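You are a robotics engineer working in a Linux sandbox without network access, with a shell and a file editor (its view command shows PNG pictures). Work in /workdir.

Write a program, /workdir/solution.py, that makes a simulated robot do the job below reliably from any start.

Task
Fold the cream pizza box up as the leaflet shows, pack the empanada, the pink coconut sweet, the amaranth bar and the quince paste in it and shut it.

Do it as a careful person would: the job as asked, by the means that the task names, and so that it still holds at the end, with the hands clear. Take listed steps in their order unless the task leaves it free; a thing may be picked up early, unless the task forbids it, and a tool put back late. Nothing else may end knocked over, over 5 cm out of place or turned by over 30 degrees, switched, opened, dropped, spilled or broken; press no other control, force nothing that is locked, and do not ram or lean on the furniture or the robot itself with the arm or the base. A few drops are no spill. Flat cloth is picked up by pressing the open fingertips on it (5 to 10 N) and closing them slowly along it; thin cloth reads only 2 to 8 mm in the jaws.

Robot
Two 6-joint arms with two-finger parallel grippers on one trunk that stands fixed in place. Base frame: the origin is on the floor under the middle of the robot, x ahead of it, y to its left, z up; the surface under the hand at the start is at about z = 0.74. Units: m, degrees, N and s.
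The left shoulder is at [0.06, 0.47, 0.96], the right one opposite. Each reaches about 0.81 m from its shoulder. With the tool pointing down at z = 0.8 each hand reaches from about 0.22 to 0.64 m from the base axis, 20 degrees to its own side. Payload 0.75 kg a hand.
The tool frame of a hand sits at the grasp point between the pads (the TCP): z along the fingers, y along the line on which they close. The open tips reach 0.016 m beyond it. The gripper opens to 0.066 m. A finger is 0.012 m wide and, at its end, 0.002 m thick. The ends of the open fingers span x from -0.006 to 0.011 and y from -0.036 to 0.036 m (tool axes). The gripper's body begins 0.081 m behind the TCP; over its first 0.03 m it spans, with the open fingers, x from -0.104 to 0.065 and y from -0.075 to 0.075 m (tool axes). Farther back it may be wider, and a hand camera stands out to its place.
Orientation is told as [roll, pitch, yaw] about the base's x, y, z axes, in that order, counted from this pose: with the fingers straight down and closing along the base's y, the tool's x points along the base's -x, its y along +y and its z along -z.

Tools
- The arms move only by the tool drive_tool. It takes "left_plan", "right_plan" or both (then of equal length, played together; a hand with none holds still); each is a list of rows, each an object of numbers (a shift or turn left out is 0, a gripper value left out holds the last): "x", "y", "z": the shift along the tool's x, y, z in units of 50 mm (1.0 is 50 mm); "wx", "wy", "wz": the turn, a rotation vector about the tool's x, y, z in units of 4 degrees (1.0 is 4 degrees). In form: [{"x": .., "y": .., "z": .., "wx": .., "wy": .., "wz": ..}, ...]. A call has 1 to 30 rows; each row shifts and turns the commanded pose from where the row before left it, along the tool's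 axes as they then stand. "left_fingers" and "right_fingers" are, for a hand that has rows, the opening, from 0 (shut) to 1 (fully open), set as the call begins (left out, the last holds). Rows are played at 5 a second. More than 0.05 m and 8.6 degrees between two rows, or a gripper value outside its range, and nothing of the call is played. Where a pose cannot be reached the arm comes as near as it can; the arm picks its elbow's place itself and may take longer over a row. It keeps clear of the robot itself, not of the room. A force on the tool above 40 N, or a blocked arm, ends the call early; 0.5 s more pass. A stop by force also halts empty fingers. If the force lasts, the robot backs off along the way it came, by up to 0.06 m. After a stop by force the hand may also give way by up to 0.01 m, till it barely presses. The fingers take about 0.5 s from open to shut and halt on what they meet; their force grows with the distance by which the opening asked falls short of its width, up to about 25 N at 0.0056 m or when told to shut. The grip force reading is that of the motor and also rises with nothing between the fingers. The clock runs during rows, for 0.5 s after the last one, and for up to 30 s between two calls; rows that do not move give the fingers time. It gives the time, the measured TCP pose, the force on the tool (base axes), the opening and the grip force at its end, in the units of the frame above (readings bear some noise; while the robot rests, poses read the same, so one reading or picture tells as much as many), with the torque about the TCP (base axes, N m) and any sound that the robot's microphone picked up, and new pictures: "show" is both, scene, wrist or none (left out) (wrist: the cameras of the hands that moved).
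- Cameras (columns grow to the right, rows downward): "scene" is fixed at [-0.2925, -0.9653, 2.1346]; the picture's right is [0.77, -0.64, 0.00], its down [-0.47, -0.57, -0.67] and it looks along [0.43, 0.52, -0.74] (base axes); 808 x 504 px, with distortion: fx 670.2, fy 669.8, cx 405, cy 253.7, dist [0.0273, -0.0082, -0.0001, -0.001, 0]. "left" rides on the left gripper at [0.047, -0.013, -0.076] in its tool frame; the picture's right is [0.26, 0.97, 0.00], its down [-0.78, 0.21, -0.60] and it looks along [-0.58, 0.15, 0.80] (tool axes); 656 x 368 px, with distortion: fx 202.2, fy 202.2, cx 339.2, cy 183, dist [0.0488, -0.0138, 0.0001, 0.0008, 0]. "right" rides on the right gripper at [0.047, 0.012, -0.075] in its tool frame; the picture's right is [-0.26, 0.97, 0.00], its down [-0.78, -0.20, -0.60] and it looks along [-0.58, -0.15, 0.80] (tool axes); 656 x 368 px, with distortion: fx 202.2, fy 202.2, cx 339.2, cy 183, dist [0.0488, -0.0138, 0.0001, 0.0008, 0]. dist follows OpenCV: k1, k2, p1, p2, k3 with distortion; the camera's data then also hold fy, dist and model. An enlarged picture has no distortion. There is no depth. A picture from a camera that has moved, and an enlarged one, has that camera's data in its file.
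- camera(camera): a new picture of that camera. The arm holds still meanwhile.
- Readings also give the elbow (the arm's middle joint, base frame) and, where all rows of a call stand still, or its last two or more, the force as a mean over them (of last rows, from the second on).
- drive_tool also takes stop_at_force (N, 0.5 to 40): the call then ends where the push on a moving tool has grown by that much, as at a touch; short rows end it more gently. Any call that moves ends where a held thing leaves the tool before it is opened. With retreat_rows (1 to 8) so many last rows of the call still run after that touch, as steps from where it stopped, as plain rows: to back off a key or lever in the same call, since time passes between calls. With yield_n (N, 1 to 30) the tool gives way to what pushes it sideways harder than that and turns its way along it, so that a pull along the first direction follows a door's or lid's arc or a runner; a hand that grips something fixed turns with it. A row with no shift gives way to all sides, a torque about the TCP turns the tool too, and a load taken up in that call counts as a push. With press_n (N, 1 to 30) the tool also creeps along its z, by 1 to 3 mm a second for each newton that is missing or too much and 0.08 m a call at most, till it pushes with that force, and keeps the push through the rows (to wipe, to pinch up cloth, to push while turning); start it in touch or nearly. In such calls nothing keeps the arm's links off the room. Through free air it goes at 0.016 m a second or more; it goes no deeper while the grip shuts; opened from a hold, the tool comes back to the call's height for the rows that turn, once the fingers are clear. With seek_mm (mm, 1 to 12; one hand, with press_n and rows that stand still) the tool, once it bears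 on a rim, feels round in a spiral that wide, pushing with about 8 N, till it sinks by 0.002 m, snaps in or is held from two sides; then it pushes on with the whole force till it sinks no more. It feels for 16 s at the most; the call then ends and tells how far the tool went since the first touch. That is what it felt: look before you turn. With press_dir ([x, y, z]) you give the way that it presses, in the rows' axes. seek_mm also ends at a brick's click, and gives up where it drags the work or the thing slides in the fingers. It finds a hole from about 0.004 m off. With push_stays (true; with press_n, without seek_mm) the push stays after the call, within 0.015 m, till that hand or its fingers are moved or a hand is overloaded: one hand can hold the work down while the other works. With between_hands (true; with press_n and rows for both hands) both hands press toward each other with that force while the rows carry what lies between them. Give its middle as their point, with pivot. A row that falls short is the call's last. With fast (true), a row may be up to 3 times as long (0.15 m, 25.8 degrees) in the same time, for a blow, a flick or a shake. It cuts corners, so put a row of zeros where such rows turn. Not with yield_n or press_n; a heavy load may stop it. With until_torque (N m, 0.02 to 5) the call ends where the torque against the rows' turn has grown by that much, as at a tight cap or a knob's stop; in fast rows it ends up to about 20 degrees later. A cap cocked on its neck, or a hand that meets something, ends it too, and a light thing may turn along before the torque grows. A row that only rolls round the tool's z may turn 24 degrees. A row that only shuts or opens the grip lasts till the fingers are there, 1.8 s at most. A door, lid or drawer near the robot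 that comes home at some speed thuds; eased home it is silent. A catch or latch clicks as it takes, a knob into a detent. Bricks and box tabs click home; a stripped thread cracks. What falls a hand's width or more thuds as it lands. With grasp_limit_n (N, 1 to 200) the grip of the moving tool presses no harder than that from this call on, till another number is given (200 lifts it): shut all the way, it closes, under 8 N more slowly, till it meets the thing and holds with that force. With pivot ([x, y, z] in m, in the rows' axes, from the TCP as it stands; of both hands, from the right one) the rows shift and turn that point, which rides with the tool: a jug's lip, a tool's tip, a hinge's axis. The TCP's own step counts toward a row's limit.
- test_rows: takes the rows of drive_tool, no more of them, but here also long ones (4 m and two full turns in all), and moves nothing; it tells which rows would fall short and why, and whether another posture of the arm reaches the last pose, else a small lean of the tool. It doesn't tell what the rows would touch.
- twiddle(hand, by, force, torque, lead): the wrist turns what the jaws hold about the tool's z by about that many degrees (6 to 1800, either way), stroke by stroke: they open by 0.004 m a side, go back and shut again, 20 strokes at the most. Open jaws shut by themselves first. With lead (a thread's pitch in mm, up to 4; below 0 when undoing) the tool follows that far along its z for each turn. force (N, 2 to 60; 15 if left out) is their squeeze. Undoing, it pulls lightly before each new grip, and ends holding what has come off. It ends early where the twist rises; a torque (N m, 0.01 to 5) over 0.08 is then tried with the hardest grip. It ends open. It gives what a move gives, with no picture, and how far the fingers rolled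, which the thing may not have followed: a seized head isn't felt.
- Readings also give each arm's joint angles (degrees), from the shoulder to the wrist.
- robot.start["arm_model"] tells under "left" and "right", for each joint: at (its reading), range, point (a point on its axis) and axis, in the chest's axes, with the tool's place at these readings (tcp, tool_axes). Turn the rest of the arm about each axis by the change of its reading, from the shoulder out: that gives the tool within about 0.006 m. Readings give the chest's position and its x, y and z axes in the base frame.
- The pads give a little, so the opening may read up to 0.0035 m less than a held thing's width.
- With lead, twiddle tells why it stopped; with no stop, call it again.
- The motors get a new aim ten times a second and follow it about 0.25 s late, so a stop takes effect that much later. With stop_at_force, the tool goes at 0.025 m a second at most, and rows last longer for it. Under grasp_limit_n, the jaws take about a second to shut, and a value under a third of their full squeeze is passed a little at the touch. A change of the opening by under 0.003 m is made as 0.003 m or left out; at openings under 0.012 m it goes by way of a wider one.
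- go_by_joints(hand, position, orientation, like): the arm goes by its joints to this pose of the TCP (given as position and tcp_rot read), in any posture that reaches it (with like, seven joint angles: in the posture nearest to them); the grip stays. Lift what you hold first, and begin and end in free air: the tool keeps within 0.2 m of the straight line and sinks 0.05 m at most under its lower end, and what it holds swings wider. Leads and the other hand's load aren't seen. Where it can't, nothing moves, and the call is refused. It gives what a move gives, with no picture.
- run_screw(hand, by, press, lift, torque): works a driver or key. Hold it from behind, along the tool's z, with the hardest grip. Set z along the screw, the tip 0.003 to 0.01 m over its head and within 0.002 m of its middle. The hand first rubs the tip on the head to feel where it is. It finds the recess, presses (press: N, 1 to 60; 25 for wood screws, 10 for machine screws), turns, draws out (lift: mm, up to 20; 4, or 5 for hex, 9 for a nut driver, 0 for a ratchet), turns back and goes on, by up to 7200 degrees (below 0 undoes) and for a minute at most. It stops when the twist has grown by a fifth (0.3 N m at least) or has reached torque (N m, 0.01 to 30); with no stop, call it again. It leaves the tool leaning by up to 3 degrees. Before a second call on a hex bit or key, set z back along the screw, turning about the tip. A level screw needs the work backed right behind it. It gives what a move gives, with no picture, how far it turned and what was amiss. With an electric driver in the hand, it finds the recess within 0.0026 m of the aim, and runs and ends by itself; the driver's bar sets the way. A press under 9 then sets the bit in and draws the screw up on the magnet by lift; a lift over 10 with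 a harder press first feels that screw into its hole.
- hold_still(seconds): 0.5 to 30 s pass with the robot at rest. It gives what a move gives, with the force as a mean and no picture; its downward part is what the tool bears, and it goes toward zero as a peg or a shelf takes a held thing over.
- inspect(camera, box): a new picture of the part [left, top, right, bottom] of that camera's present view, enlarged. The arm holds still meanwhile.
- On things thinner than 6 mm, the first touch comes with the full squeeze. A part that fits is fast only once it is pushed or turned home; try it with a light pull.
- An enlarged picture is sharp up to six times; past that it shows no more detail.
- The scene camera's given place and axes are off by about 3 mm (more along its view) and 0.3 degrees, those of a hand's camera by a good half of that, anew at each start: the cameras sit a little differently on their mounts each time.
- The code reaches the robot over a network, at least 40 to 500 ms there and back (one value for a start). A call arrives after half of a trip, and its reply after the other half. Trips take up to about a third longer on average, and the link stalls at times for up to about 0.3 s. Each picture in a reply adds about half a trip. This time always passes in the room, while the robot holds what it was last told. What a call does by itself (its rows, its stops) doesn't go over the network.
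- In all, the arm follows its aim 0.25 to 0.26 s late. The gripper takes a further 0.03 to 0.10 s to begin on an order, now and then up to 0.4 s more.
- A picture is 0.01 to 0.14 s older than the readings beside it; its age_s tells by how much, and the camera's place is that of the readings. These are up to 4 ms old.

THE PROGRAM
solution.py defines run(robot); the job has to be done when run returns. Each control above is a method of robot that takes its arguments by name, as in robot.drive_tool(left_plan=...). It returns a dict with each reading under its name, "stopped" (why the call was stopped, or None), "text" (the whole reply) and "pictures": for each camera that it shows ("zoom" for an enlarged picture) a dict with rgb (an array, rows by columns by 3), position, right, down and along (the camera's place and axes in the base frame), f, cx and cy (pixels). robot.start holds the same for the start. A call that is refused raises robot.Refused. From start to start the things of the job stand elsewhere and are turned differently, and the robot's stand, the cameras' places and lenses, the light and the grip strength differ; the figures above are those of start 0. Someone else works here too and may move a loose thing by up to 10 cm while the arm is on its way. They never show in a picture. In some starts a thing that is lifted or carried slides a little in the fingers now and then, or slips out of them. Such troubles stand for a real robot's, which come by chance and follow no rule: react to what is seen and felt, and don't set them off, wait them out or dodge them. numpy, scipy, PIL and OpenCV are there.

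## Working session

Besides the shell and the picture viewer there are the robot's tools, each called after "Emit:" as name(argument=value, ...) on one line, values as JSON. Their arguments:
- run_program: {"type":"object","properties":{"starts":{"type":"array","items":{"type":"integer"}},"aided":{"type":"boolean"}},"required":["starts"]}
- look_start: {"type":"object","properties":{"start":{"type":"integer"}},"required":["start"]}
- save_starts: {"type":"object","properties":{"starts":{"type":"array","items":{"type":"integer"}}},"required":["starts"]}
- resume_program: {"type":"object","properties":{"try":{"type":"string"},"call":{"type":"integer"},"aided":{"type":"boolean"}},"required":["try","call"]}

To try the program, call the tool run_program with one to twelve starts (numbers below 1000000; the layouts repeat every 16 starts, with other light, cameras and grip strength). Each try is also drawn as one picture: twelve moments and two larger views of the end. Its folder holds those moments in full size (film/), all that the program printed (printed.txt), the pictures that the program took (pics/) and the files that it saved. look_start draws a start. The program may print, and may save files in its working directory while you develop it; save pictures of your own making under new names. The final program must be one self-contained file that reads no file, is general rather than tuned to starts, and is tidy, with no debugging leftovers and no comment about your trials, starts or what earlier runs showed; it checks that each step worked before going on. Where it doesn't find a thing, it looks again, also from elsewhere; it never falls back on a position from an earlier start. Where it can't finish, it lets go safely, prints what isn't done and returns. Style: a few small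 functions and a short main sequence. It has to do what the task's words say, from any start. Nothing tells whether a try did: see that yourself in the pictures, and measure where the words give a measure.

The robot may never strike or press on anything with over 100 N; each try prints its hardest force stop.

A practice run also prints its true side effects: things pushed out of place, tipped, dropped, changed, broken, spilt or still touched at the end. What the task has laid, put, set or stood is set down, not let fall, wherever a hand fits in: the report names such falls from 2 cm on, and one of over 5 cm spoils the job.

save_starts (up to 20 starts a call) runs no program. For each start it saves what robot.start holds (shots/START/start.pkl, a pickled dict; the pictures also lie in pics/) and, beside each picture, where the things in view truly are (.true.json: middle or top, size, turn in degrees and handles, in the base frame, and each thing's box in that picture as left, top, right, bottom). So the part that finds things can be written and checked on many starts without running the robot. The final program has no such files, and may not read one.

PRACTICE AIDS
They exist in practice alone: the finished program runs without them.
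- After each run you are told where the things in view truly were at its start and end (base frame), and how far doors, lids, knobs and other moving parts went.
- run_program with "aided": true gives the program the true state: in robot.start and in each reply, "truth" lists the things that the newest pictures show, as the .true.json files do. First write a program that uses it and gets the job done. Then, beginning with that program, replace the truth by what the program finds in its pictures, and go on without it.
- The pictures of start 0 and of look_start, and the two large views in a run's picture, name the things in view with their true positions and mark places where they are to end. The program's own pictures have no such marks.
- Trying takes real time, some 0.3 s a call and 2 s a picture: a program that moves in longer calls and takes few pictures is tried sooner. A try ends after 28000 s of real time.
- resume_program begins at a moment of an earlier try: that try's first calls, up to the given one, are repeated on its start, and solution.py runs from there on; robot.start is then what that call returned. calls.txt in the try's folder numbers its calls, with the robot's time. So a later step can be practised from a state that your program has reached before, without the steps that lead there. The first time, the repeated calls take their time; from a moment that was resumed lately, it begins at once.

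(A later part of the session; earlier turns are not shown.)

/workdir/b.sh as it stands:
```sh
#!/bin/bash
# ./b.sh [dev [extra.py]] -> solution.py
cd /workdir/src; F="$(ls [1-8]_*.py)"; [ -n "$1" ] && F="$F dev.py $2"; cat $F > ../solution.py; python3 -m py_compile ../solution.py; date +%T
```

```bash
cd /workdir && cat tmp/cf.py; for r in 100 107; do for p in SR SL WR F WL; do echo "== $r $p"; python3 tmp/cf.py $p $r 2>&1 | cut -c1-150 | head -14; done; done 2>&1 | head -150
```

```text
"""force sequence and result of each crimp of one panel"""
import re,glob,sys
for f in sorted(sum([glob.glob('runs/%s_*/trace.txt'%r) for r in sys.argv[2:]],[])):
    seq=[];res=[];iw='0';mx=0
    for l in open(f):
        if ' crimp:'+sys.argv[1] not in l:
            if seq: res.append(' '.join(seq)+' max%d>%s'%(mx,iw)); seq=[]; mx=0
            continue
        m=re.search(r'\|F\|(\d+)/(\d+)(.*)',l); a=re.search(sys.argv[1]+r'(-?\d+)',m[3]); z=float(re.search(r'\+\[[^]]*,([-\d.]+)\]',l)[1]); z2=float(re.search(r'-\[[^]]*,([-\d.]+)\]',l)[1])
        if a: iw=a[1]; mx=max(mx,int(iw))
        if min(z,z2)<9 and int(m[1])>15 or 'stopped' in l: seq.append('STOP' if 'stopped' in l else m[1])
        if min(z,z2)>40 and seq: res.append(' '.join(seq)+' max%d>%s'%(mx,iw)); seq=[]; mx=0
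    print(f[5:17],' | '.join(res))
== 100 SR
100_start256 24 25 24 25 26 24 17 max34>12
100_start257 20 23 24 26 26 19 18 max22>10
100_start258 28 23 20 27 26 16 17 max23>10
100_start259 27 23 23 24 24 17 max23>12
100_start260 24 20 25 26 23 25 17 max13>4 | 21 27 26 25 17 16 max22>15
100_start261 25 19 26 23 22 25 18 max34>12
100_start262 27 25 25 24 22 max33>12
100_start263 22 24 25 19 22 max11>3 | 23 23 25 23 23 23 max34>11
100_start264 25 28 26 25 26 25 17 max36>13
100_start265 27 20 26 20 21 22 17 max11>3 | 20 24 24 25 24 24 16 max28>8 | 28 25 25 23 16 max30>11
100_start266 26 24 24 24 23 max33>11
100_start269 27 26 26 25 23 21 16 max12>0 | 23 24 26 25 26 25 max28>8
== 100 SL
100_start256 22 27 25 25 27 26 max33>12
100_start257 22 30 23 25 27 28 max34>11
100_start258 23 25 24 23 27 29 max33>10
100_start259 27 29 26 26 28 20 max23>7 | 27 22 22 26 16 18 17 max25>8 | 25 30 27 26 16 16 16 max26>9
100_start260 25 26 24 27 27 33 max33>11
100_start261 23 27 25 23 26 29 max34>11
100_start262 22 26 26 30 28 24 max31>11
100_start263 24 27 27 26 27 31 max35>12
100_start264 29 31 28 28 28 31 max33>11
100_start265 18 29 28 26 24 22 max23>9
100_start266 24 22 23 24 23 27 max34>11
100_start269 21 23 22 25 29 29 max35>12
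== 100 WR
100_start256 22 18 22 24 24 21 max32>12
100_start257 26 26 21 26 26 24 17 max34>12
100_start258 22 24 24 22 20 21 17 max11>0 | 25 19 26 26 25 22 17 max17>5 | 27 26 26 24 max26>15
100_start259 24 17 25 24 24 23 max35>12
100_start260 23 25 24 25 21 21 16 max12>3 | 23 21 24 19 24 23 max33>12
100_start261 21 18 24 24 23 23 max34>11
100_start262 27 19 23 25 23 20 max34>12
100_start263 21 18 24 17 23 23 16 max33>11
100_start264 24 24 24 19 23 21 max34>12
100_start265 19 25 22 24 21 20 16 max12>0 | 25 25 24 24 24 21 16 max18>3 | 26 24 24 25 24 24 16 max36>13
100_start266 24 22 23 24 23 22 max33>11
100_start269 26 25 24 24 24 24 max35>12
== 100 F
100_start256 
100_start257 
100_start258 
100_start259 
100_start260 
100_start261 
100_start262 
100_start263 
100_start264 
100_start265 
100_start266 
100_start269 
== 100 WL
100_start256 25 30 24 23 27 28 max35>13
100_start257 23 22 23 24 23 26 max34>11
100_start258 28 25 22 24 20 19 max12>0 | 19 33 28 26 25 26 max0>0 | 22 21 22 18 17 17 max3>0 | 29 25 23 24 19 21 max12>0 | 23 36 26 27 26 26 max0>0 | 
100_start259 25 26 26 28 27 30 max35>13
100_start260 26 27 25 26 19 17 max12>0 | 26 STOP max0>0 | 19 26 21 24 26 18 max22>5 | 22 24 21 26 18 18 max25>9
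100_start261 23 24 23 25 24 28 max34>11
100_start262 27 29 25 27 28 29 max34>12
100_start263 27 28 28 29 30 28 max34>12
100_start264 27 29 29 29 29 31 max35>12
100_start265 26 26 25 26 28 30 max33>11
100_start266 21 24 22 23 26 24 max35>13
100_start269 20 26 25 26 27 26 max34>12
== 107 SR
107_start145 27 28 28 28 23 23 19 max11>0 | 27 25 22 27 24 23 18 max10>0 | 28 27 26 18 22 22 max12>2
107_start258 26 30 20 25 27 26 20 max33>11
107_start260 22 30 24 26 26 21 24 18 max33>12
107_start263 26 26 26 25 25 24 16 max34>11
107_start265 16 30 19 26 27 17 22 18 max11>4
107_start269 20 26 28 27 27 26 26 17 max34>12
107_start63/ 26 41 21 26 27 23 23 18 max10>0 | 26 24 24 25 25 24 16 max28>8
107_start91/ 26 26 24 26 22 21 17 max11>0 | 25 23 26 26 25 22 16 max19>4
== 107 SL
107_start145 19 23 23 25 23 28 max33>11
107_start258 20 28 26 26 27 29 max32>10
107_start260 23 32 27 27 28 30 max33>11
107_start263 28 32 30 28 29 30 max35>12
107_start265 24 31 27 26 27 25 max22>6
107_start269 23 28 25 28 27 29 max34>12
107_start63/ 29 26 24 26 29 29 max30>9
107_start91/ 21 23 25 26 22 22 max11>4 | 27 25 24 24 26 28 max32>10
== 107 WR
107_start145 23 27 26 24 27 18 19 max34>12
107_start258 26 21 26 26 24 23 17 max34>12
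107_start260 28 20 26 26 18 20 18 max34>12
107_start263 23 22 24 17 19 19 max34>12
107_start265 23 25 26 26 26 20 18 max22>5
107_start269 25 21 26 25 25 22 17 max33>11
107_start63/ 27 26 26 25 25 18 17 max23>12
107_start91/ 22 23 25 24 24 16 16 max21>9
== 107 F
107_start145 
107_start258 
107_start260 
107_start263 
107_start265 
107_start269 
107_start63/ 
107_start91/ 
== 107 WL
107_start145 24 24 22 22 27 27 max34>12
107_start258 25 30 28 27 29 29 max33>11
107_start260 31 31 26 26 25 29 max32>11
107_start263 24 32 30 31 29 30 max35>12
107_start265 26 34 29 28 29 33 max34>12
107_start269 23 30 26 25 27 27 max34>12
107_start63/ 25 36 34 29 32 33 max32>11
107_start91/ 25 29 27 26 25 23 max31>11
```

```bash
cd /workdir && rm -rf runs/107_*/data runs/10[1-6]_*/data; ./b.sh && cp solution.py tmp/solution_108.py && cp -r src tmp/src_108 && wc -l solution.py && python3 -m pyflakes solution.py 2>&1 | head; grep -n "truth\|open(\|print(" solution.py
```

```text
17:07:34
1672 solution.py
python3.13: No module named pyflakes
1657:            print(f'{step.__name__}: {mishap}')
1668:            return print('Not done: ' + '; '.join(words for _, words in STEPS[done:]))
1670:    print('The box is folded, packed and shut.')
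```

Emit:
run_program(starts=[270,271,272,273,274,275,276,277,278,279,280,281])

```text
start 270: the program ran to its end; ended at 1627 s after 827 calls; force stops 0; side effects: none; picture: runs/108_start270/film.png
truly, at the start (base frame, m): cream pizza box middle [0.423, 0.105, 0.741], turned -15.0 degrees; empanada middle [0.554, -0.321, 0.759], turned -60.0 degrees; cream pizza box inside top [0.423, 0.107, 0.743], turned -15.0 degrees; pink coconut sweet middle [0.482, -0.37, 0.759], turned -150.0 degrees; amaranth bar middle [0.432, -0.28, 0.758], turned -64.0 degrees; quince paste middle [0.501, -0.233, 0.758], turned -56.0 degrees; cream pizza box left front ear middle [0.291, 0.025, 0.741], turned to -0.0 degrees (shut 90.0, open 0.0); cream pizza box front wall middle [0.394, -0.002, 0.741], turned to -0.0 degrees (shut 90.0, open 0.0); cream pizza box left side middle [0.321, 0.133, 0.741], turned to 0.0 degrees (shut 90.0, open 0.0); cream pizza box wall top middle [0.386, -0.029, 0.741], turned to -0.0 degrees (shut 90.0, open 0.0); cream pizza box inner wall middle [0.379, -0.056, 0.741], turned to 0.0 degrees (shut 90.0, open 0.0); cream pizza box right front ear middle [0.496, -0.031, 0.741], turned to -0.0 degrees (shut 90.0, open 0.0); cream pizza box right side middle [0.525, 0.077, 0.741], turned to 0.0 degrees (shut 90.0, open 0.0); cream pizza box left back ear middle [0.35, 0.24, 0.741], turned to 0.0 degrees (shut 90.0, open 0.0); cream pizza box back wall middle [0.452, 0.212, 0.741], turned to -0.0 degrees (shut 90.0, open 0.0); sweets board middle [0.492, -0.301, 0.744], turned -150.0 degrees
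truly, at the end (base frame, m): cream pizza box inside top [0.389, -0.052, 0.743], turned 1.0 degrees; cream pizza box wall top middle [0.39, -0.137, 0.791], turned to 86.6 degrees (shut 90.0, open 0.0); cream pizza box front wall middle [0.39, -0.141, 0.766], turned to 89.4 degrees (shut 90.0, open 0.0); cream pizza box inner wall middle [0.39, -0.133, 0.767], turned to 92.5 degrees (shut 90.0, open 0.0); cream pizza box lid flap middle [0.39, -0.129, 0.769], turned to 86.6 degrees (shut 90.0, open 0.0); cream pizza box lid middle [0.389, -0.047, 0.79], turned to 93.1 degrees (shut 90.0, open 0.0); cream pizza box left lid wing middle [0.312, -0.05, 0.771], turned to 91.4 degrees (shut 90.0, open 0.0); cream pizza box left side middle [0.307, -0.055, 0.766], turned to 89.5 degrees (shut 90.0, open 0.0); sweets board middle [0.492, -0.301, 0.744], turned -150.0 degrees; cream pizza box right lid wing middle [0.465, -0.049, 0.771], turned to 92.4 degrees (shut 90.0, open 0.0); cream pizza box right side middle [0.471, -0.053, 0.766], turned to 89.3 degrees (shut 90.0, open 0.0); cream pizza box back wall middle [0.388, 0.034, 0.766], turned to 87.5 degrees (shut 90.0, open 0.0)
truly, parts that move: cream pizza box left front ear turns from 90 (shut) to 0 (open) degrees: -0 at the start, -24.7 to 136.7 on the way, 89.6 at the end; cream pizza box front wall turns from 90 (shut) to 0 (open) degrees: -0 at the start, -0.1 to 90.6 on the way, 89.4 at the end; cream pizza box left side turns from 90 (shut) to 0 (open) degrees: 0 at the start, 0 to 138.5 on the way, 89.5 at the end; cream pizza box wall top turns from 90 (shut) to 0 (open) degrees: -0 at the start, -0 to 88.5 on the way, 86.6 at the end; cream pizza box inner wall turns from 90 (shut) to 0 (open) degrees: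 0 at the start, 0 to 149.5 on the way, 92.5 at the end; cream pizza box right front ear turns from 90 (shut) to 0 (open) degrees: -0 at the start, -24.5 to 134.6 on the way, 89.6 at the end; cream pizza box right side turns from 90 (shut) to 0 (open) degrees: 0 at the start, 0 to 144 on the way, 89.3 at the end; cream pizza box left back ear turns from 90 (shut) to 0 (open) degrees: 0 at the start, -8.3 to 153.5 on the way, 89.4 at the end
The box is folded, packed and shut.

start 271: the program ran to its end; ended at 1476 s after 880 calls; force stops 0; side effects: none; picture: runs/108_start271/film.png
truly, at the start (base frame, m): cream pizza box middle [0.432, 0.029, 0.741], turned 24.0 degrees; empanada middle [0.419, -0.283, 0.759], turned 46.0 degrees; cream pizza box inside top [0.431, 0.03, 0.743], turned 24.0 degrees; pink coconut sweet middle [0.486, -0.339, 0.759], turned -44.0 degrees; amaranth bar middle [0.414, -0.413, 0.758], turned 42.0 degrees; quince paste middle [0.349, -0.359, 0.758], turned 50.0 degrees; cream pizza box left side middle [0.335, -0.015, 0.741], turned to 0.0 degrees (shut 90.0, open 0.0); cream pizza box left front ear middle [0.382, -0.117, 0.741], turned to -0.0 degrees (shut 90.0, open 0.0); cream pizza box left back ear middle [0.29, 0.086, 0.741], turned to 0.0 degrees (shut 90.0, open 0.0); cream pizza box front wall middle [0.478, -0.073, 0.741], turned to -0.0 degrees (shut 90.0, open 0.0); cream pizza box back wall middle [0.386, 0.13, 0.741], turned to -0.0 degrees (shut 90.0, open 0.0); cream pizza box wall top middle [0.489, -0.098, 0.741], turned to -0.0 degrees (shut 90.0, open 0.0); cream pizza box inner wall middle [0.501, -0.123, 0.741], turned to 0.0 degrees (shut 90.0, open 0.0); cream pizza box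 left lid wing middle [0.253, 0.19, 0.741], turned to 0.0 degrees (shut 90.0, open 0.0); cream pizza box right side middle [0.528, 0.073, 0.741], turned to -0.0 degrees (shut 90.0, open 0.0); cream pizza box lid middle [0.342, 0.227, 0.741], turned to -0.0 degrees (shut 90.0, open 0.0)
truly, at the end (base frame, m): cream pizza box inside top [0.393, -0.048, 0.743], turned 1.0 degrees; cream pizza box wall top middle [0.394, -0.133, 0.791], turned to 88.6 degrees (shut 90.0, open 0.0); cream pizza box front wall middle [0.394, -0.137, 0.766], turned to 89.4 degrees (shut 90.0, open 0.0); cream pizza box inner wall middle [0.394, -0.13, 0.767], turned to 90.6 degrees (shut 90.0, open 0.0); cream pizza box lid flap middle [0.394, -0.125, 0.766], turned to 85.8 degrees (shut 90.0, open 0.0); sweets board middle [0.418, -0.349, 0.744], turned -44.0 degrees; cream pizza box lid middle [0.393, -0.043, 0.788], turned to 93.9 degrees (shut 90.0, open 0.0); cream pizza box left side middle [0.312, -0.051, 0.766], turned to 89.4 degrees (shut 90.0, open 0.0); cream pizza box left lid wing middle [0.317, -0.047, 0.769], turned to 90.9 degrees (shut 90.0, open 0.0); cream pizza box right lid wing middle [0.469, -0.045, 0.769], turned to 94.3 degrees (shut 90.0, open 0.0); cream pizza box right side middle [0.475, -0.049, 0.766], turned to 89.4 degrees (shut 90.0, open 0.0); cream pizza box left back ear middle [0.338, 0.033, 0.766], turned to 89.4 degrees (shut 90.0, open 0.0); cream pizza box back wall middle [0.392, 0.038, 0.766], turned to 87.5 degrees (shut 90.0, open 0.0)
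truly, parts that move: cream pizza box left side turns from 90 (shut) to 0 (open) degrees: 0 at the start, 0 to 139.4 on the way, 89.4 at the end; cream pizza box left front ear turns from 90 (shut) to 0 (open) degrees: -0 at the start, -18 to 136.9 on the way, 89.6 at the end; cream pizza box left back ear turns from 90 (shut) to 0 (open) degrees: 0 at the start, -10.2 to 152.3 on the way, 89.4 at the end; cream pizza box front wall turns from 90 (shut) to 0 (open) degrees: -0 at the start, -0.1 to 90.9 on the way, 89.4 at the end; cream pizza box back wall turns from 90 (shut) to 0 (open) degrees: -0 at the start, -0.1 to 90.5 on the way, 87.5 at the end; cream pizza box wall top turns from 90 (shut) to 0 (open) degrees: -0 at the start, -0 to 90.3 on the way, 88.6 at the end; cream pizza box inner wall turns from 90 (shut) to 0 (open) degrees: 0 at the start, 0 to 151.2 on the way, 90.6 at the end; cream pizza box left lid wing turns from 90 (shut) to 0 (open) degrees: 0 at the start, 0 to 154.8 on the way, 90.9 at the end
The box is folded, packed and shut.

start 272: the program ran to its end; ended at 1679 s after 909 calls; force stops 0; side effects: none; picture: runs/108_start272/film.png
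truly, at the start (base frame, m): cream pizza box middle [0.457, 0.025, 0.741], turned -22.0 degrees; empanada middle [0.49, -0.38, 0.759], turned -95.0 degrees; cream pizza box inside top [0.458, 0.026, 0.743], turned -22.0 degrees; pink coconut sweet middle [0.404, -0.38, 0.759], turned 175.0 degrees; amaranth bar middle [0.413, -0.277, 0.758], turned -99.0 degrees; quince paste middle [0.497, -0.278, 0.758], turned -91.0 degrees; cream pizza box left front ear middle [0.317, -0.039, 0.741], turned to -0.0 degrees (shut 90.0, open 0.0); cream pizza box left side middle [0.359, 0.065, 0.741], turned to 0.0 degrees (shut 90.0, open 0.0); cream pizza box front wall middle [0.415, -0.078, 0.741], turned to -0.0 degrees (shut 90.0, open 0.0); cream pizza box wall top middle [0.404, -0.104, 0.741], turned to -0.0 degrees (shut 90.0, open 0.0); cream pizza box inner wall middle [0.394, -0.129, 0.741], turned to 0.0 degrees (shut 90.0, open 0.0); cream pizza box left back ear middle [0.402, 0.167, 0.741], turned to 0.0 degrees (shut 90.0, open 0.0); cream pizza box right front ear middle [0.513, -0.12, 0.741], turned to -0.0 degrees (shut 90.0, open 0.0); sweets board middle [0.45, -0.329, 0.744], turned 175.0 degrees; cream pizza box back wall middle [0.5, 0.128, 0.741], turned to -0.0 degrees (shut 90.0, open 0.0); cream pizza box right side middle [0.556, -0.016, 0.741], turned to 0.0 degrees (shut 90.0, open 0.0)
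truly, at the end (base frame, m): cream pizza box inside top [0.404, -0.039, 0.743], turned 2.0 degrees; cream pizza box wall top middle [0.407, -0.124, 0.791], turned to 89.6 degrees (shut 90.0, open 0.0); cream pizza box front wall middle [0.407, -0.128, 0.766], turned to 89.4 degrees (shut 90.0, open 0.0); cream pizza box lid flap middle [0.407, -0.116, 0.769], turned to 86.7 degrees (shut 90.0, open 0.0); cream pizza box inner wall middle [0.407, -0.121, 0.766], turned to 89.6 degrees (shut 90.0, open 0.0); sweets board middle [0.451, -0.328, 0.744], turned 175.0 degrees; cream pizza box lid middle [0.403, -0.034, 0.79], turned to 93.0 degrees (shut 90.0, open 0.0); cream pizza box left lid wing middle [0.327, -0.04, 0.771], turned to 92.4 degrees (shut 90.0, open 0.0); cream pizza box left side middle [0.322, -0.044, 0.766], turned to 89.4 degrees (shut 90.0, open 0.0); cream pizza box right lid wing middle [0.479, -0.034, 0.771], turned to 94.9 degrees (shut 90.0, open 0.0); cream pizza box right side middle [0.485, -0.038, 0.766], turned to 89.4 degrees (shut 90.0, open 0.0); cream pizza box back wall middle [0.4, 0.047, 0.766], turned to 87.5 degrees (shut 90.0, open 0.0)
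truly, parts that move: cream pizza box left front ear turns from 90 (shut) to 0 (open) degrees: -0 at the start, -25.3 to 136.4 on the way, 89.6 at the end; cream pizza box left side turns from 90 (shut) to 0 (open) degrees: 0 at the start, 0 to 139.2 on the way, 89.4 at the end; cream pizza box front wall turns from 90 (shut) to 0 (open) degrees: -0 at the start, -0.1 to 90.7 on the way, 89.4 at the end; cream pizza box wall top turns from 90 (shut) to 0 (open) degrees: -0 at the start, -0 to 91.5 on the way, 89.6 at the end; cream pizza box inner wall turns from 90 (shut) to 0 (open) degrees: 0 at the start, 0 to 148.2 on the way, 89.6 at the end; cream pizza box left back ear turns from 90 (shut) to 0 (open) degrees: 0 at the start, -9.7 to 152.2 on the way, 89.4 at the end; cream pizza box right front ear turns from 90 (shut) to 0 (open) degrees: -0 at the start, -23 to 135.8 on the way, 89.6 at the end; cream pizza box back wall turns from 90 (shut) to 0 (open) degrees: -0 at the start, -0.1 to 90.5 on the way, 87.5 at the end
The box is folded, packed and shut.

start 273: the program ran to its end; ended at 1522 s after 925 calls; force stops 0; side effects: none; picture: runs/108_start273/film.png
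truly, at the start (base frame, m): cream pizza box middle [0.428, 0.063, 0.741], turned 1.0 degrees; empanada middle [0.444, -0.359, 0.759], turned -163.0 degrees; cream pizza box inside top [0.428, 0.065, 0.743], turned 1.0 degrees; pink coconut sweet middle [0.413, -0.279, 0.759], turned 107.0 degrees; amaranth bar middle [0.512, -0.249, 0.758], turned -167.0 degrees; quince paste middle [0.542, -0.328, 0.758], turned -159.0 degrees; cream pizza box left side middle [0.322, 0.062, 0.741], turned to 0.0 degrees (shut 90.0, open 0.0); cream pizza box left front ear middle [0.323, -0.05, 0.741], turned to -0.0 degrees (shut 90.0, open 0.0); cream pizza box front wall middle [0.429, -0.048, 0.741], turned to -0.0 degrees (shut 90.0, open 0.0); cream pizza box wall top middle [0.429, -0.076, 0.741], turned to -0.0 degrees (shut 90.0, open 0.0); cream pizza box left back ear middle [0.321, 0.173, 0.741], turned to 0.0 degrees (shut 90.0, open 0.0); cream pizza box inner wall middle [0.43, -0.103, 0.741], turned to 0.0 degrees (shut 90.0, open 0.0); cream pizza box back wall middle [0.427, 0.175, 0.741], turned to -0.0 degrees (shut 90.0, open 0.0); cream pizza box right side middle [0.534, 0.065, 0.741], turned to 0.0 degrees (shut 90.0, open 0.0); cream pizza box right front ear middle [0.535, -0.048, 0.741], turned to -0.0 degrees (shut 90.0, open 0.0); sweets board middle [0.478, -0.303, 0.744], turned 107.0 degrees
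truly, at the end (base frame, m): cream pizza box inside top [0.397, -0.063, 0.743], turned -1.0 degrees; cream pizza box wall top middle [0.396, -0.148, 0.791], turned to 85.9 degrees (shut 90.0, open 0.0); cream pizza box front wall middle [0.396, -0.151, 0.766], turned to 89.4 degrees (shut 90.0, open 0.0); cream pizza box lid flap middle [0.397, -0.14, 0.77], turned to 87.0 degrees (shut 90.0, open 0.0); cream pizza box inner wall middle [0.397, -0.144, 0.767], turned to 93.3 degrees (shut 90.0, open 0.0); cream pizza box lid middle [0.397, -0.057, 0.79], turned to 92.6 degrees (shut 90.0, open 0.0); cream pizza box left lid wing middle [0.321, -0.06, 0.771], turned to 92.3 degrees (shut 90.0, open 0.0); sweets board middle [0.478, -0.303, 0.744], turned 107.0 degrees; cream pizza box left side middle [0.315, -0.064, 0.766], turned to 89.3 degrees (shut 90.0, open 0.0); cream pizza box right lid wing middle [0.473, -0.061, 0.771], turned to 94.5 degrees (shut 90.0, open 0.0); cream pizza box right side middle [0.479, -0.065, 0.766], turned to 89.2 degrees (shut 90.0, open 0.0); cream pizza box back wall middle [0.398, 0.023, 0.766], turned to 87.5 degrees (shut 90.0, open 0.0)
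truly, parts that move: cream pizza box left side turns from 90 (shut) to 0 (open) degrees: 0 at the start, 0 to 141.4 on the way, 89.3 at the end; cream pizza box left front ear turns from 90 (shut) to 0 (open) degrees: -0 at the start, -18.8 to 135.2 on the way, 89.6 at the end; cream pizza box front wall turns from 90 (shut) to 0 (open) degrees: -0 at the start, -0.1 to 90.6 on the way, 89.4 at the end; cream pizza box wall top turns from 90 (shut) to 0 (open) degrees: -0 at the start, -0 to 87.6 on the way, 85.9 at the end; cream pizza box left back ear turns from 90 (shut) to 0 (open) degrees: 0 at the start, -14.3 to 151.4 on the way, 89.4 at the end; cream pizza box inner wall turns from 90 (shut) to 0 (open) degrees: 0 at the start, 0 to 146.7 on the way, 93.3 at the end; cream pizza box back wall turns from 90 (shut) to 0 (open) degrees: -0 at the start, -0.1 to 90.5 on the way, 87.5 at the end; cream pizza box right side turns from 90 (shut) to 0 (open) degrees: 0 at the start, 0 to 143.3 on the way, 89.2 at the end
The box is folded, packed and shut.

start 274: the program ran to its end; ended at 1487 s after 863 calls; force stops 1, the hardest at 40 N; side effects: none; picture: runs/108_start274/film.png
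truly, at the start (base frame, m): cream pizza box middle [0.419, 0.199, 0.741], turned -2.0 degrees; empanada middle [0.506, -0.229, 0.759], turned 39.0 degrees; cream pizza box inside top [0.419, 0.2, 0.743], turned -2.0 degrees; pink coconut sweet middle [0.566, -0.292, 0.759], turned -51.0 degrees; amaranth bar middle [0.486, -0.357, 0.758], turned 35.0 degrees; quince paste middle [0.428, -0.296, 0.758], turned 43.0 degrees; cream pizza box left front ear middle [0.309, 0.09, 0.741], turned to -0.0 degrees (shut 90.0, open 0.0); cream pizza box wall top middle [0.414, 0.06, 0.741], turned to -0.0 degrees (shut 90.0, open 0.0); cream pizza box inner wall middle [0.413, 0.032, 0.741], turned to 0.0 degrees (shut 90.0, open 0.0); cream pizza box front wall middle [0.415, 0.088, 0.741], turned to -0.0 degrees (shut 90.0, open 0.0); cream pizza box left side middle [0.313, 0.203, 0.741], turned to 0.0 degrees (shut 90.0, open 0.0); cream pizza box right front ear middle [0.521, 0.083, 0.741], turned to -0.0 degrees (shut 90.0, open 0.0); cream pizza box right side middle [0.525, 0.195, 0.741], turned to 0.0 degrees (shut 90.0, open 0.0); cream pizza box left back ear middle [0.317, 0.313, 0.741], turned to 0.0 degrees (shut 90.0, open 0.0); cream pizza box back wall middle [0.423, 0.31, 0.741], turned to -0.0 degrees (shut 90.0, open 0.0); sweets board middle [0.497, -0.294, 0.744], turned -51.0 degrees
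truly, at the end (base frame, m): cream pizza box middle [0.411, -0.045, 0.741], turned 2.0 degrees; cream pizza box inside top [0.411, -0.043, 0.743], turned 2.0 degrees; cream pizza box wall top middle [0.414, -0.128, 0.791], turned to 84.1 degrees (shut 90.0, open 0.0); cream pizza box front wall middle [0.414, -0.132, 0.766], turned to 89.4 degrees (shut 90.0, open 0.0); cream pizza box lid flap middle [0.414, -0.12, 0.77], turned to 87.2 degrees (shut 90.0, open 0.0); sweets board middle [0.497, -0.294, 0.744], turned -51.0 degrees; cream pizza box lid middle [0.411, -0.038, 0.79], turned to 92.5 degrees (shut 90.0, open 0.0); cream pizza box left lid wing middle [0.334, -0.044, 0.771], turned to 91.2 degrees (shut 90.0, open 0.0); cream pizza box left side middle [0.329, -0.048, 0.766], turned to 89.2 degrees (shut 90.0, open 0.0); cream pizza box right lid wing middle [0.487, -0.038, 0.771], turned to 93.9 degrees (shut 90.0, open 0.0); cream pizza box right side middle [0.493, -0.042, 0.766], turned to 89.2 degrees (shut 90.0, open 0.0); cream pizza box back wall middle [0.408, 0.043, 0.766], turned to 87.6 degrees (shut 90.0, open 0.0)
truly, parts that move: cream pizza box left front ear turns from 90 (shut) to 0 (open) degrees: -0 at the start, -22 to 138.2 on the way, 89.6 at the end; cream pizza box wall top turns from 90 (shut) to 0 (open) degrees: -0 at the start, -0 to 85.8 on the way, 84.1 at the end; cream pizza box inner wall turns from 90 (shut) to 0 (open) degrees: 0 at the start, 0 to 148 on the way, 95 at the end; cream pizza box front wall turns from 90 (shut) to 0 (open) degrees: -0 at the start, -0.1 to 90.6 on the way, 89.4 at the end; cream pizza box left side turns from 90 (shut) to 0 (open) degrees: 0 at the start, 0 to 142.1 on the way, 89.2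 at the end; cream pizza box right front ear turns from 90 (shut) to 0 (open) degrees: -0 at the start, -31.7 to 136.4 on the way, 89.6 at the end; cream pizza box right side turns from 90 (shut) to 0 (open) degrees: 0 at the start, 0 to 142.4 on the way, 89.2 at the end; cream pizza box left back ear turns from 90 (shut) to 0 (open) degrees: 0 at the start, -16.7 to 152.7 on the way, 89.7 at the end
fold_lid_panels: the left hand was stopped
The box is folded, packed and shut.

start 275: the program ran to its end; ended at 1549 s after 909 calls; force stops 0; side effects: none; picture: runs/108_start275/film.png
truly, at the start (base frame, m): cream pizza box middle [0.431, 0.072, 0.741], turned 29.0 degrees; empanada middle [0.427, -0.345, 0.759], turned -157.0 degrees; cream pizza box inside top [0.43, 0.074, 0.743], turned 29.0 degrees; pink coconut sweet middle [0.387, -0.268, 0.759], turned 113.0 degrees; amaranth bar middle [0.482, -0.228, 0.758], turned -161.0 degrees; quince paste middle [0.521, -0.303, 0.758], turned -153.0 degrees; sweets board middle [0.454, -0.285, 0.744], turned 113.0 degrees; cream pizza box left side middle [0.338, 0.021, 0.741], turned to 0.0 degrees (shut 90.0, open 0.0); cream pizza box left back ear middle [0.285, 0.118, 0.741], turned to 0.0 degrees (shut 90.0, open 0.0); cream pizza box back wall middle [0.377, 0.17, 0.741], turned to -0.0 degrees (shut 90.0, open 0.0); cream pizza box left lid wing middle [0.24, 0.219, 0.741], turned to 0.0 degrees (shut 90.0, open 0.0); cream pizza box left front ear middle [0.393, -0.078, 0.741], turned to -0.0 degrees (shut 90.0, open 0.0); cream pizza box lid middle [0.326, 0.262, 0.741], turned to 0.0 degrees (shut 90.0, open 0.0); cream pizza box front wall middle [0.485, -0.025, 0.741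], turned to -0.0 degrees (shut 90.0, open 0.0); cream pizza box wall top middle [0.498, -0.05, 0.741], turned to -0.0 degrees (shut 90.0, open 0.0); cream pizza box right back ear middle [0.47, 0.22, 0.741], turned to 0.0 degrees (shut 90.0, open 0.0)
truly, at the end (base frame, m): cream pizza box inside top [0.392, -0.052, 0.743], turned 2.0 degrees; cream pizza box wall top middle [0.395, -0.137, 0.791], turned to 89.8 degrees (shut 90.0, open 0.0); cream pizza box front wall middle [0.395, -0.14, 0.766], turned to 89.4 degrees (shut 90.0, open 0.0); cream pizza box lid flap middle [0.395, -0.128, 0.769], turned to 86.6 degrees (shut 90.0, open 0.0); sweets board middle [0.454, -0.285, 0.744], turned 112.0 degrees; cream pizza box left lid wing middle [0.315, -0.052, 0.771], turned to 92.6 degrees (shut 90.0, open 0.0); cream pizza box left side middle [0.31, -0.057, 0.766], turned to 89.5 degrees (shut 90.0, open 0.0); cream pizza box lid middle [0.391, -0.046, 0.79], turned to 93.1 degrees (shut 90.0, open 0.0); cream pizza box right lid wing middle [0.468, -0.046, 0.771], turned to 92.4 degrees (shut 90.0, open 0.0); cream pizza box right side middle [0.473, -0.05, 0.766], turned to 89.5 degrees (shut 90.0, open 0.0); cream pizza box back wall middle [0.388, 0.034, 0.766], turned to 87.5 degrees (shut 90.0, open 0.0); pizza box leaflet middle [0.711, 0.233, 0.873], turned -87.0 degrees
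truly, parts that move: cream pizza box left side turns from 90 (shut) to 0 (open) degrees: 0 at the start, 0 to 138.5 on the way, 89.5 at the end; cream pizza box left back ear turns from 90 (shut) to 0 (open) degrees: 0 at the start, -8.2 to 150.6 on the way, 89.4 at the end; cream pizza box back wall turns from 90 (shut) to 0 (open) degrees: -0 at the start, -0.2 to 90.5 on the way, 87.5 at the end; cream pizza box left lid wing turns from 90 (shut) to 0 (open) degrees: 0 at the start, 0 to 156.9 on the way, 92.6 at the end; cream pizza box left front ear turns from 90 (shut) to 0 (open) degrees: -0 at the start, -15.7 to 136 on the way, 89.6 at the end; cream pizza box lid turns from 90 (shut) to 0 (open) degrees: 0 at the start, -0.7 to 93.1 on the way, 93.1 at the end; cream pizza box front wall turns from 90 (shut) to 0 (open) degrees: -0 at the start, -0.1 to 90.9 on the way, 89.4 at the end; cream pizza box wall top turns from 90 (shut) to 0 (open) degrees: -0 at the start, -0 to 91.6 on the way, 89.8 at the end
The box is folded, packed and shut.

start 276: the program ran to its end; ended at 1748 s after 856 calls; force stops 0; side effects: none; picture: runs/108_start276/film.png
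truly, at the start (base frame, m): cream pizza box middle [0.463, 0.035, 0.741], turned 4.0 degrees; empanada middle [0.485, -0.31, 0.759], turned -37.0 degrees; cream pizza box inside top [0.463, 0.037, 0.743], turned 4.0 degrees; pink coconut sweet middle [0.439, -0.384, 0.759], turned -127.0 degrees; amaranth bar middle [0.357, -0.323, 0.758], turned -41.0 degrees; quince paste middle [0.401, -0.251, 0.758], turned -33.0 degrees; sweets board middle [0.42, -0.317, 0.744], turned -127.0 degrees; cream pizza box left side middle [0.357, 0.027, 0.741], turned to 0.0 degrees (shut 90.0, open 0.0); cream pizza box left back ear middle [0.349, 0.138, 0.741], turned to 0.0 degrees (shut 90.0, open 0.0); cream pizza box left front ear middle [0.365, -0.085, 0.741], turned to -0.0 degrees (shut 90.0, open 0.0); cream pizza box inner wall middle [0.475, -0.131, 0.741], turned to 0.0 degrees (shut 90.0, open 0.0); cream pizza box wall top middle [0.473, -0.104, 0.741], turned to -0.0 degrees (shut 90.0, open 0.0); cream pizza box back wall middle [0.455, 0.146, 0.741], turned to -0.0 degrees (shut 90.0, open 0.0); cream pizza box front wall middle [0.471, -0.076, 0.741], turned to -0.0 degrees (shut 90.0, open 0.0); cream pizza box left lid wing middle [0.351, 0.248, 0.741], turned to 0.0 degrees (shut 90.0, open 0.0); cream pizza box lid middle [0.447, 0.252, 0.741], turned to 0.0 degrees (shut 90.0, open 0.0)
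truly, at the end (base frame, m): cream pizza box inside top [0.398, -0.058, 0.743], turned 2.0 degrees; cream pizza box wall top middle [0.402, -0.143, 0.791], turned to 82.3 degrees (shut 90.0, open 0.0); cream pizza box front wall middle [0.402, -0.146, 0.766], turned to 89.5 degrees (shut 90.0, open 0.0); cream pizza box inner wall middle [0.401, -0.139, 0.767], turned to 96.8 degrees (shut 90.0, open 0.0); cream pizza box lid flap middle [0.401, -0.135, 0.766], turned to 85.9 degrees (shut 90.0, open 0.0); sweets board middle [0.422, -0.317, 0.744], turned -127.0 degrees; cream pizza box left side middle [0.316, -0.063, 0.766], turned to 89.4 degrees (shut 90.0, open 0.0); cream pizza box left lid wing middle [0.322, -0.058, 0.769], turned to 92.4 degrees (shut 90.0, open 0.0); cream pizza box lid middle [0.398, -0.053, 0.788], turned to 93.8 degrees (shut 90.0, open 0.0); cream pizza box right lid wing middle [0.474, -0.052, 0.769], turned to 93.5 degrees (shut 90.0, open 0.0); cream pizza box right side middle [0.48, -0.056, 0.766], turned to 89.5 degrees (shut 90.0, open 0.0); cream pizza box back wall middle [0.395, 0.028, 0.766], turned to 87.6 degrees (shut 90.0, open 0.0)
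truly, parts that move: cream pizza box left side turns from 90 (shut) to 0 (open) degrees: 0 at the start, 0 to 140.9 on the way, 89.4 at the end; cream pizza box left back ear turns from 90 (shut) to 0 (open) degrees: 0 at the start, -13.3 to 152.4 on the way, 89.5 at the end; cream pizza box left front ear turns from 90 (shut) to 0 (open) degrees: -0 at the start, -27 to 136.8 on the way, 89.6 at the end; cream pizza box inner wall turns from 90 (shut) to 0 (open) degrees: 0 at the start, -0.1 to 150.1 on the way, 96.8 at the end; cream pizza box wall top turns from 90 (shut) to 0 (open) degrees: -0 at the start, -0 to 84.1 on the way, 82.3 at the end; cream pizza box back wall turns from 90 (shut) to 0 (open) degrees: -0 at the start, -0.1 to 90.5 on the way, 87.6 at the end; cream pizza box front wall turns from 90 (shut) to 0 (open) degrees: -0 at the start, -0.1 to 90.6 on the way, 89.5 at the end; cream pizza box left lid wing turns from 90 (shut) to 0 (open) degrees: 0 at the start, 0 to 155.8 on the way, 92.4 at the end
The box is folded, packed and shut.

start 277: the program ran to its end; ended at 1417 s after 838 calls; force stops 0; side effects: none; picture: runs/108_start277/film.png
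truly, at the start (base frame, m): cream pizza box middle [0.449, 0.079, 0.741], turned 15.0 degrees; empanada middle [0.457, -0.247, 0.759], turned 40.0 degrees; cream pizza box inside top [0.449, 0.081, 0.743], turned 15.0 degrees; pink coconut sweet middle [0.517, -0.309, 0.759], turned -50.0 degrees; amaranth bar middle [0.438, -0.375, 0.758], turned 36.0 degrees; quince paste middle [0.379, -0.314, 0.758], turned 44.0 degrees; cream pizza box left side middle [0.347, 0.051, 0.741], turned to 0.0 degrees (shut 90.0, open 0.0); cream pizza box left back ear middle [0.318, 0.158, 0.741], turned to 0.0 degrees (shut 90.0, open 0.0); cream pizza box left front ear middle [0.377, -0.057, 0.741], turned to -0.0 degrees (shut 90.0, open 0.0); cream pizza box back wall middle [0.42, 0.186, 0.741], turned to -0.0 degrees (shut 90.0, open 0.0); cream pizza box front wall middle [0.479, -0.028, 0.741], turned to -0.0 degrees (shut 90.0, open 0.0); sweets board middle [0.448, -0.312, 0.744], turned -50.0 degrees; cream pizza box wall top middle [0.486, -0.055, 0.741], turned to -0.0 degrees (shut 90.0, open 0.0); cream pizza box inner wall middle [0.493, -0.082, 0.741], turned to 0.0 degrees (shut 90.0, open 0.0); cream pizza box right side middle [0.552, 0.107, 0.741], turned to 0.0 degrees (shut 90.0, open 0.0); cream pizza box left lid wing middle [0.298, 0.266, 0.741], turned to 0.0 degrees (shut 90.0, open 0.0)
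truly, at the end (base frame, m): cream pizza box inside top [0.401, -0.048, 0.743], turned 3.0 degrees; cream pizza box wall top middle [0.405, -0.133, 0.791], turned to 88.4 degrees (shut 90.0, open 0.0); cream pizza box front wall middle [0.405, -0.136, 0.766], turned to 89.4 degrees (shut 90.0, open 0.0); cream pizza box lid flap middle [0.405, -0.125, 0.769], turned to 86.7 degrees (shut 90.0, open 0.0); cream pizza box inner wall middle [0.405, -0.129, 0.767], turned to 90.7 degrees (shut 90.0, open 0.0); sweets board middle [0.448, -0.312, 0.744], turned -51.0 degrees; cream pizza box left lid wing middle [0.325, -0.049, 0.771], turned to 92.4 degrees (shut 90.0, open 0.0); cream pizza box lid middle [0.401, -0.043, 0.79], turned to 93.0 degrees (shut 90.0, open 0.0); cream pizza box left side middle [0.32, -0.053, 0.766], turned to 90.2 degrees (shut 90.0, open 0.0); cream pizza box right lid wing middle [0.477, -0.042, 0.771], turned to 94.7 degrees (shut 90.0, open 0.0); cream pizza box right side middle [0.483, -0.046, 0.766], turned to 89.4 degrees (shut 90.0, open 0.0); cream pizza box back wall middle [0.398, 0.038, 0.766], turned to 87.5 degrees (shut 90.0, open 0.0)
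truly, parts that move: cream pizza box left side turns from 90 (shut) to 0 (open) degrees: 0 at the start, 0 to 140.4 on the way, 90.2 at the end; cream pizza box left back ear turns from 90 (shut) to 0 (open) degrees: 0 at the start, -12.2 to 157 on the way, 89.4 at the end; cream pizza box left front ear turns from 90 (shut) to 0 (open) degrees: -0 at the start, -19.9 to 135.4 on the way, 89.6 at the end; cream pizza box back wall turns from 90 (shut) to 0 (open) degrees: -0 at the start, -0.1 to 90.5 on the way, 87.5 at the end; cream pizza box front wall turns from 90 (shut) to 0 (open) degrees: -0 at the start, -0.1 to 91.1 on the way, 89.4 at the end; cream pizza box wall top turns from 90 (shut) to 0 (open) degrees: -0 at the start, -0 to 90.3 on the way, 88.4 at the end; cream pizza box inner wall turns from 90 (shut) to 0 (open) degrees: 0 at the start, 0 to 147 on the way, 90.7 at the end; cream pizza box right side turns from 90 (shut) to 0 (open) degrees: 0 at the start, 0 to 139.2 on the way, 89.4 at the end
The box is folded, packed and shut.

start 278: the program ran to its end; ended at 1474 s after 863 calls; force stops 0; side effects: none; picture: runs/108_start278/film.png
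truly, at the start (base frame, m): cream pizza box middle [0.402, 0.051, 0.741], turned 5.0 degrees; empanada middle [0.54, -0.337, 0.759], turned -75.0 degrees; cream pizza box inside top [0.402, 0.053, 0.743], turned 5.0 degrees; pink coconut sweet middle [0.458, -0.366, 0.759], turned -165.0 degrees; amaranth bar middle [0.431, -0.267, 0.758], turned -79.0 degrees; quince paste middle [0.51, -0.238, 0.758], turned -71.0 degrees; cream pizza box left side middle [0.296, 0.042, 0.741], turned to 0.0 degrees (shut 90.0, open 0.0); sweets board middle [0.484, -0.302, 0.744], turned -165.0 degrees; cream pizza box left front ear middle [0.306, -0.07, 0.741], turned to -0.0 degrees (shut 90.0, open 0.0); cream pizza box front wall middle [0.412, -0.06, 0.741], turned to -0.0 degrees (shut 90.0, open 0.0); cream pizza box left back ear middle [0.287, 0.152, 0.741], turned to 0.0 degrees (shut 90.0, open 0.0); cream pizza box back wall middle [0.392, 0.162, 0.741], turned to -0.0 degrees (shut 90.0, open 0.0); cream pizza box wall top middle [0.414, -0.088, 0.741], turned to -0.0 degrees (shut 90.0, open 0.0); cream pizza box right side middle [0.508, 0.06, 0.741], turned to 0.0 degrees (shut 90.0, open 0.0); cream pizza box inner wall middle [0.417, -0.115, 0.741], turned to 0.0 degrees (shut 90.0, open 0.0); cream pizza box right front ear middle [0.517, -0.052, 0.741], turned to -0.0 degrees (shut 90.0, open 0.0)
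truly, at the end (base frame, m): cream pizza box inside top [0.386, -0.053, 0.743], turned 1.0 degrees; cream pizza box wall top middle [0.387, -0.139, 0.791], turned to 87.8 degrees (shut 90.0, open 0.0); cream pizza box front wall middle [0.387, -0.142, 0.766], turned to 89.4 degrees (shut 90.0, open 0.0); cream pizza box lid flap middle [0.387, -0.13, 0.769], turned to 86.8 degrees (shut 90.0, open 0.0); cream pizza box left lid wing middle [0.31, -0.052, 0.771], turned to 92.9 degrees (shut 90.0, open 0.0); cream pizza box lid middle [0.386, -0.048, 0.79], turned to 92.9 degrees (shut 90.0, open 0.0); cream pizza box left side middle [0.304, -0.056, 0.766], turned to 89.5 degrees (shut 90.0, open 0.0); sweets board middle [0.485, -0.302, 0.744], turned -165.0 degrees; cream pizza box right lid wing middle [0.462, -0.05, 0.771], turned to 92.1 degrees (shut 90.0, open 0.0); cream pizza box right side middle [0.468, -0.054, 0.766], turned to 89.3 degrees (shut 90.0, open 0.0); cream pizza box back wall middle [0.385, 0.033, 0.766], turned to 87.5 degrees (shut 90.0, open 0.0)
truly, parts that move: cream pizza box left side turns from 90 (shut) to 0 (open) degrees: 0 at the start, 0 to 142.2 on the way, 89.5 at the end; cream pizza box left front ear turns from 90 (shut) to 0 (open) degrees: -0 at the start, -26.3 to 138 on the way, 89.6 at the end; cream pizza box front wall turns from 90 (shut) to 0 (open) degrees: -0 at the start, -0.1 to 90.9 on the way, 89.4 at the end; cream pizza box left back ear turns from 90 (shut) to 0 (open) degrees: 0 at the start, -17.1 to 151.8 on the way, 89.4 at the end; cream pizza box back wall turns from 90 (shut) to 0 (open) degrees: -0 at the start, -0.2 to 90.5 on the way, 87.5 at the end; cream pizza box wall top turns from 90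 (shut) to 0 (open) degrees: -0 at the start, -0 to 89.6 on the way, 87.8 at the end; cream pizza box right side turns from 90 (shut) to 0 (open) degrees: 0 at the start, 0 to 138.5 on the way, 89.3 at the end; cream pizza box inner wall turns from 90 (shut) to 0 (open) degrees: 0 at the start, 0 to 149.9 on the way, 91.4 at the end
The box is folded, packed and shut.

start 279: the program ran to its end; ended at 1452 s after 849 calls; force stops 0; side effects: none; picture: runs/108_start279/film.png
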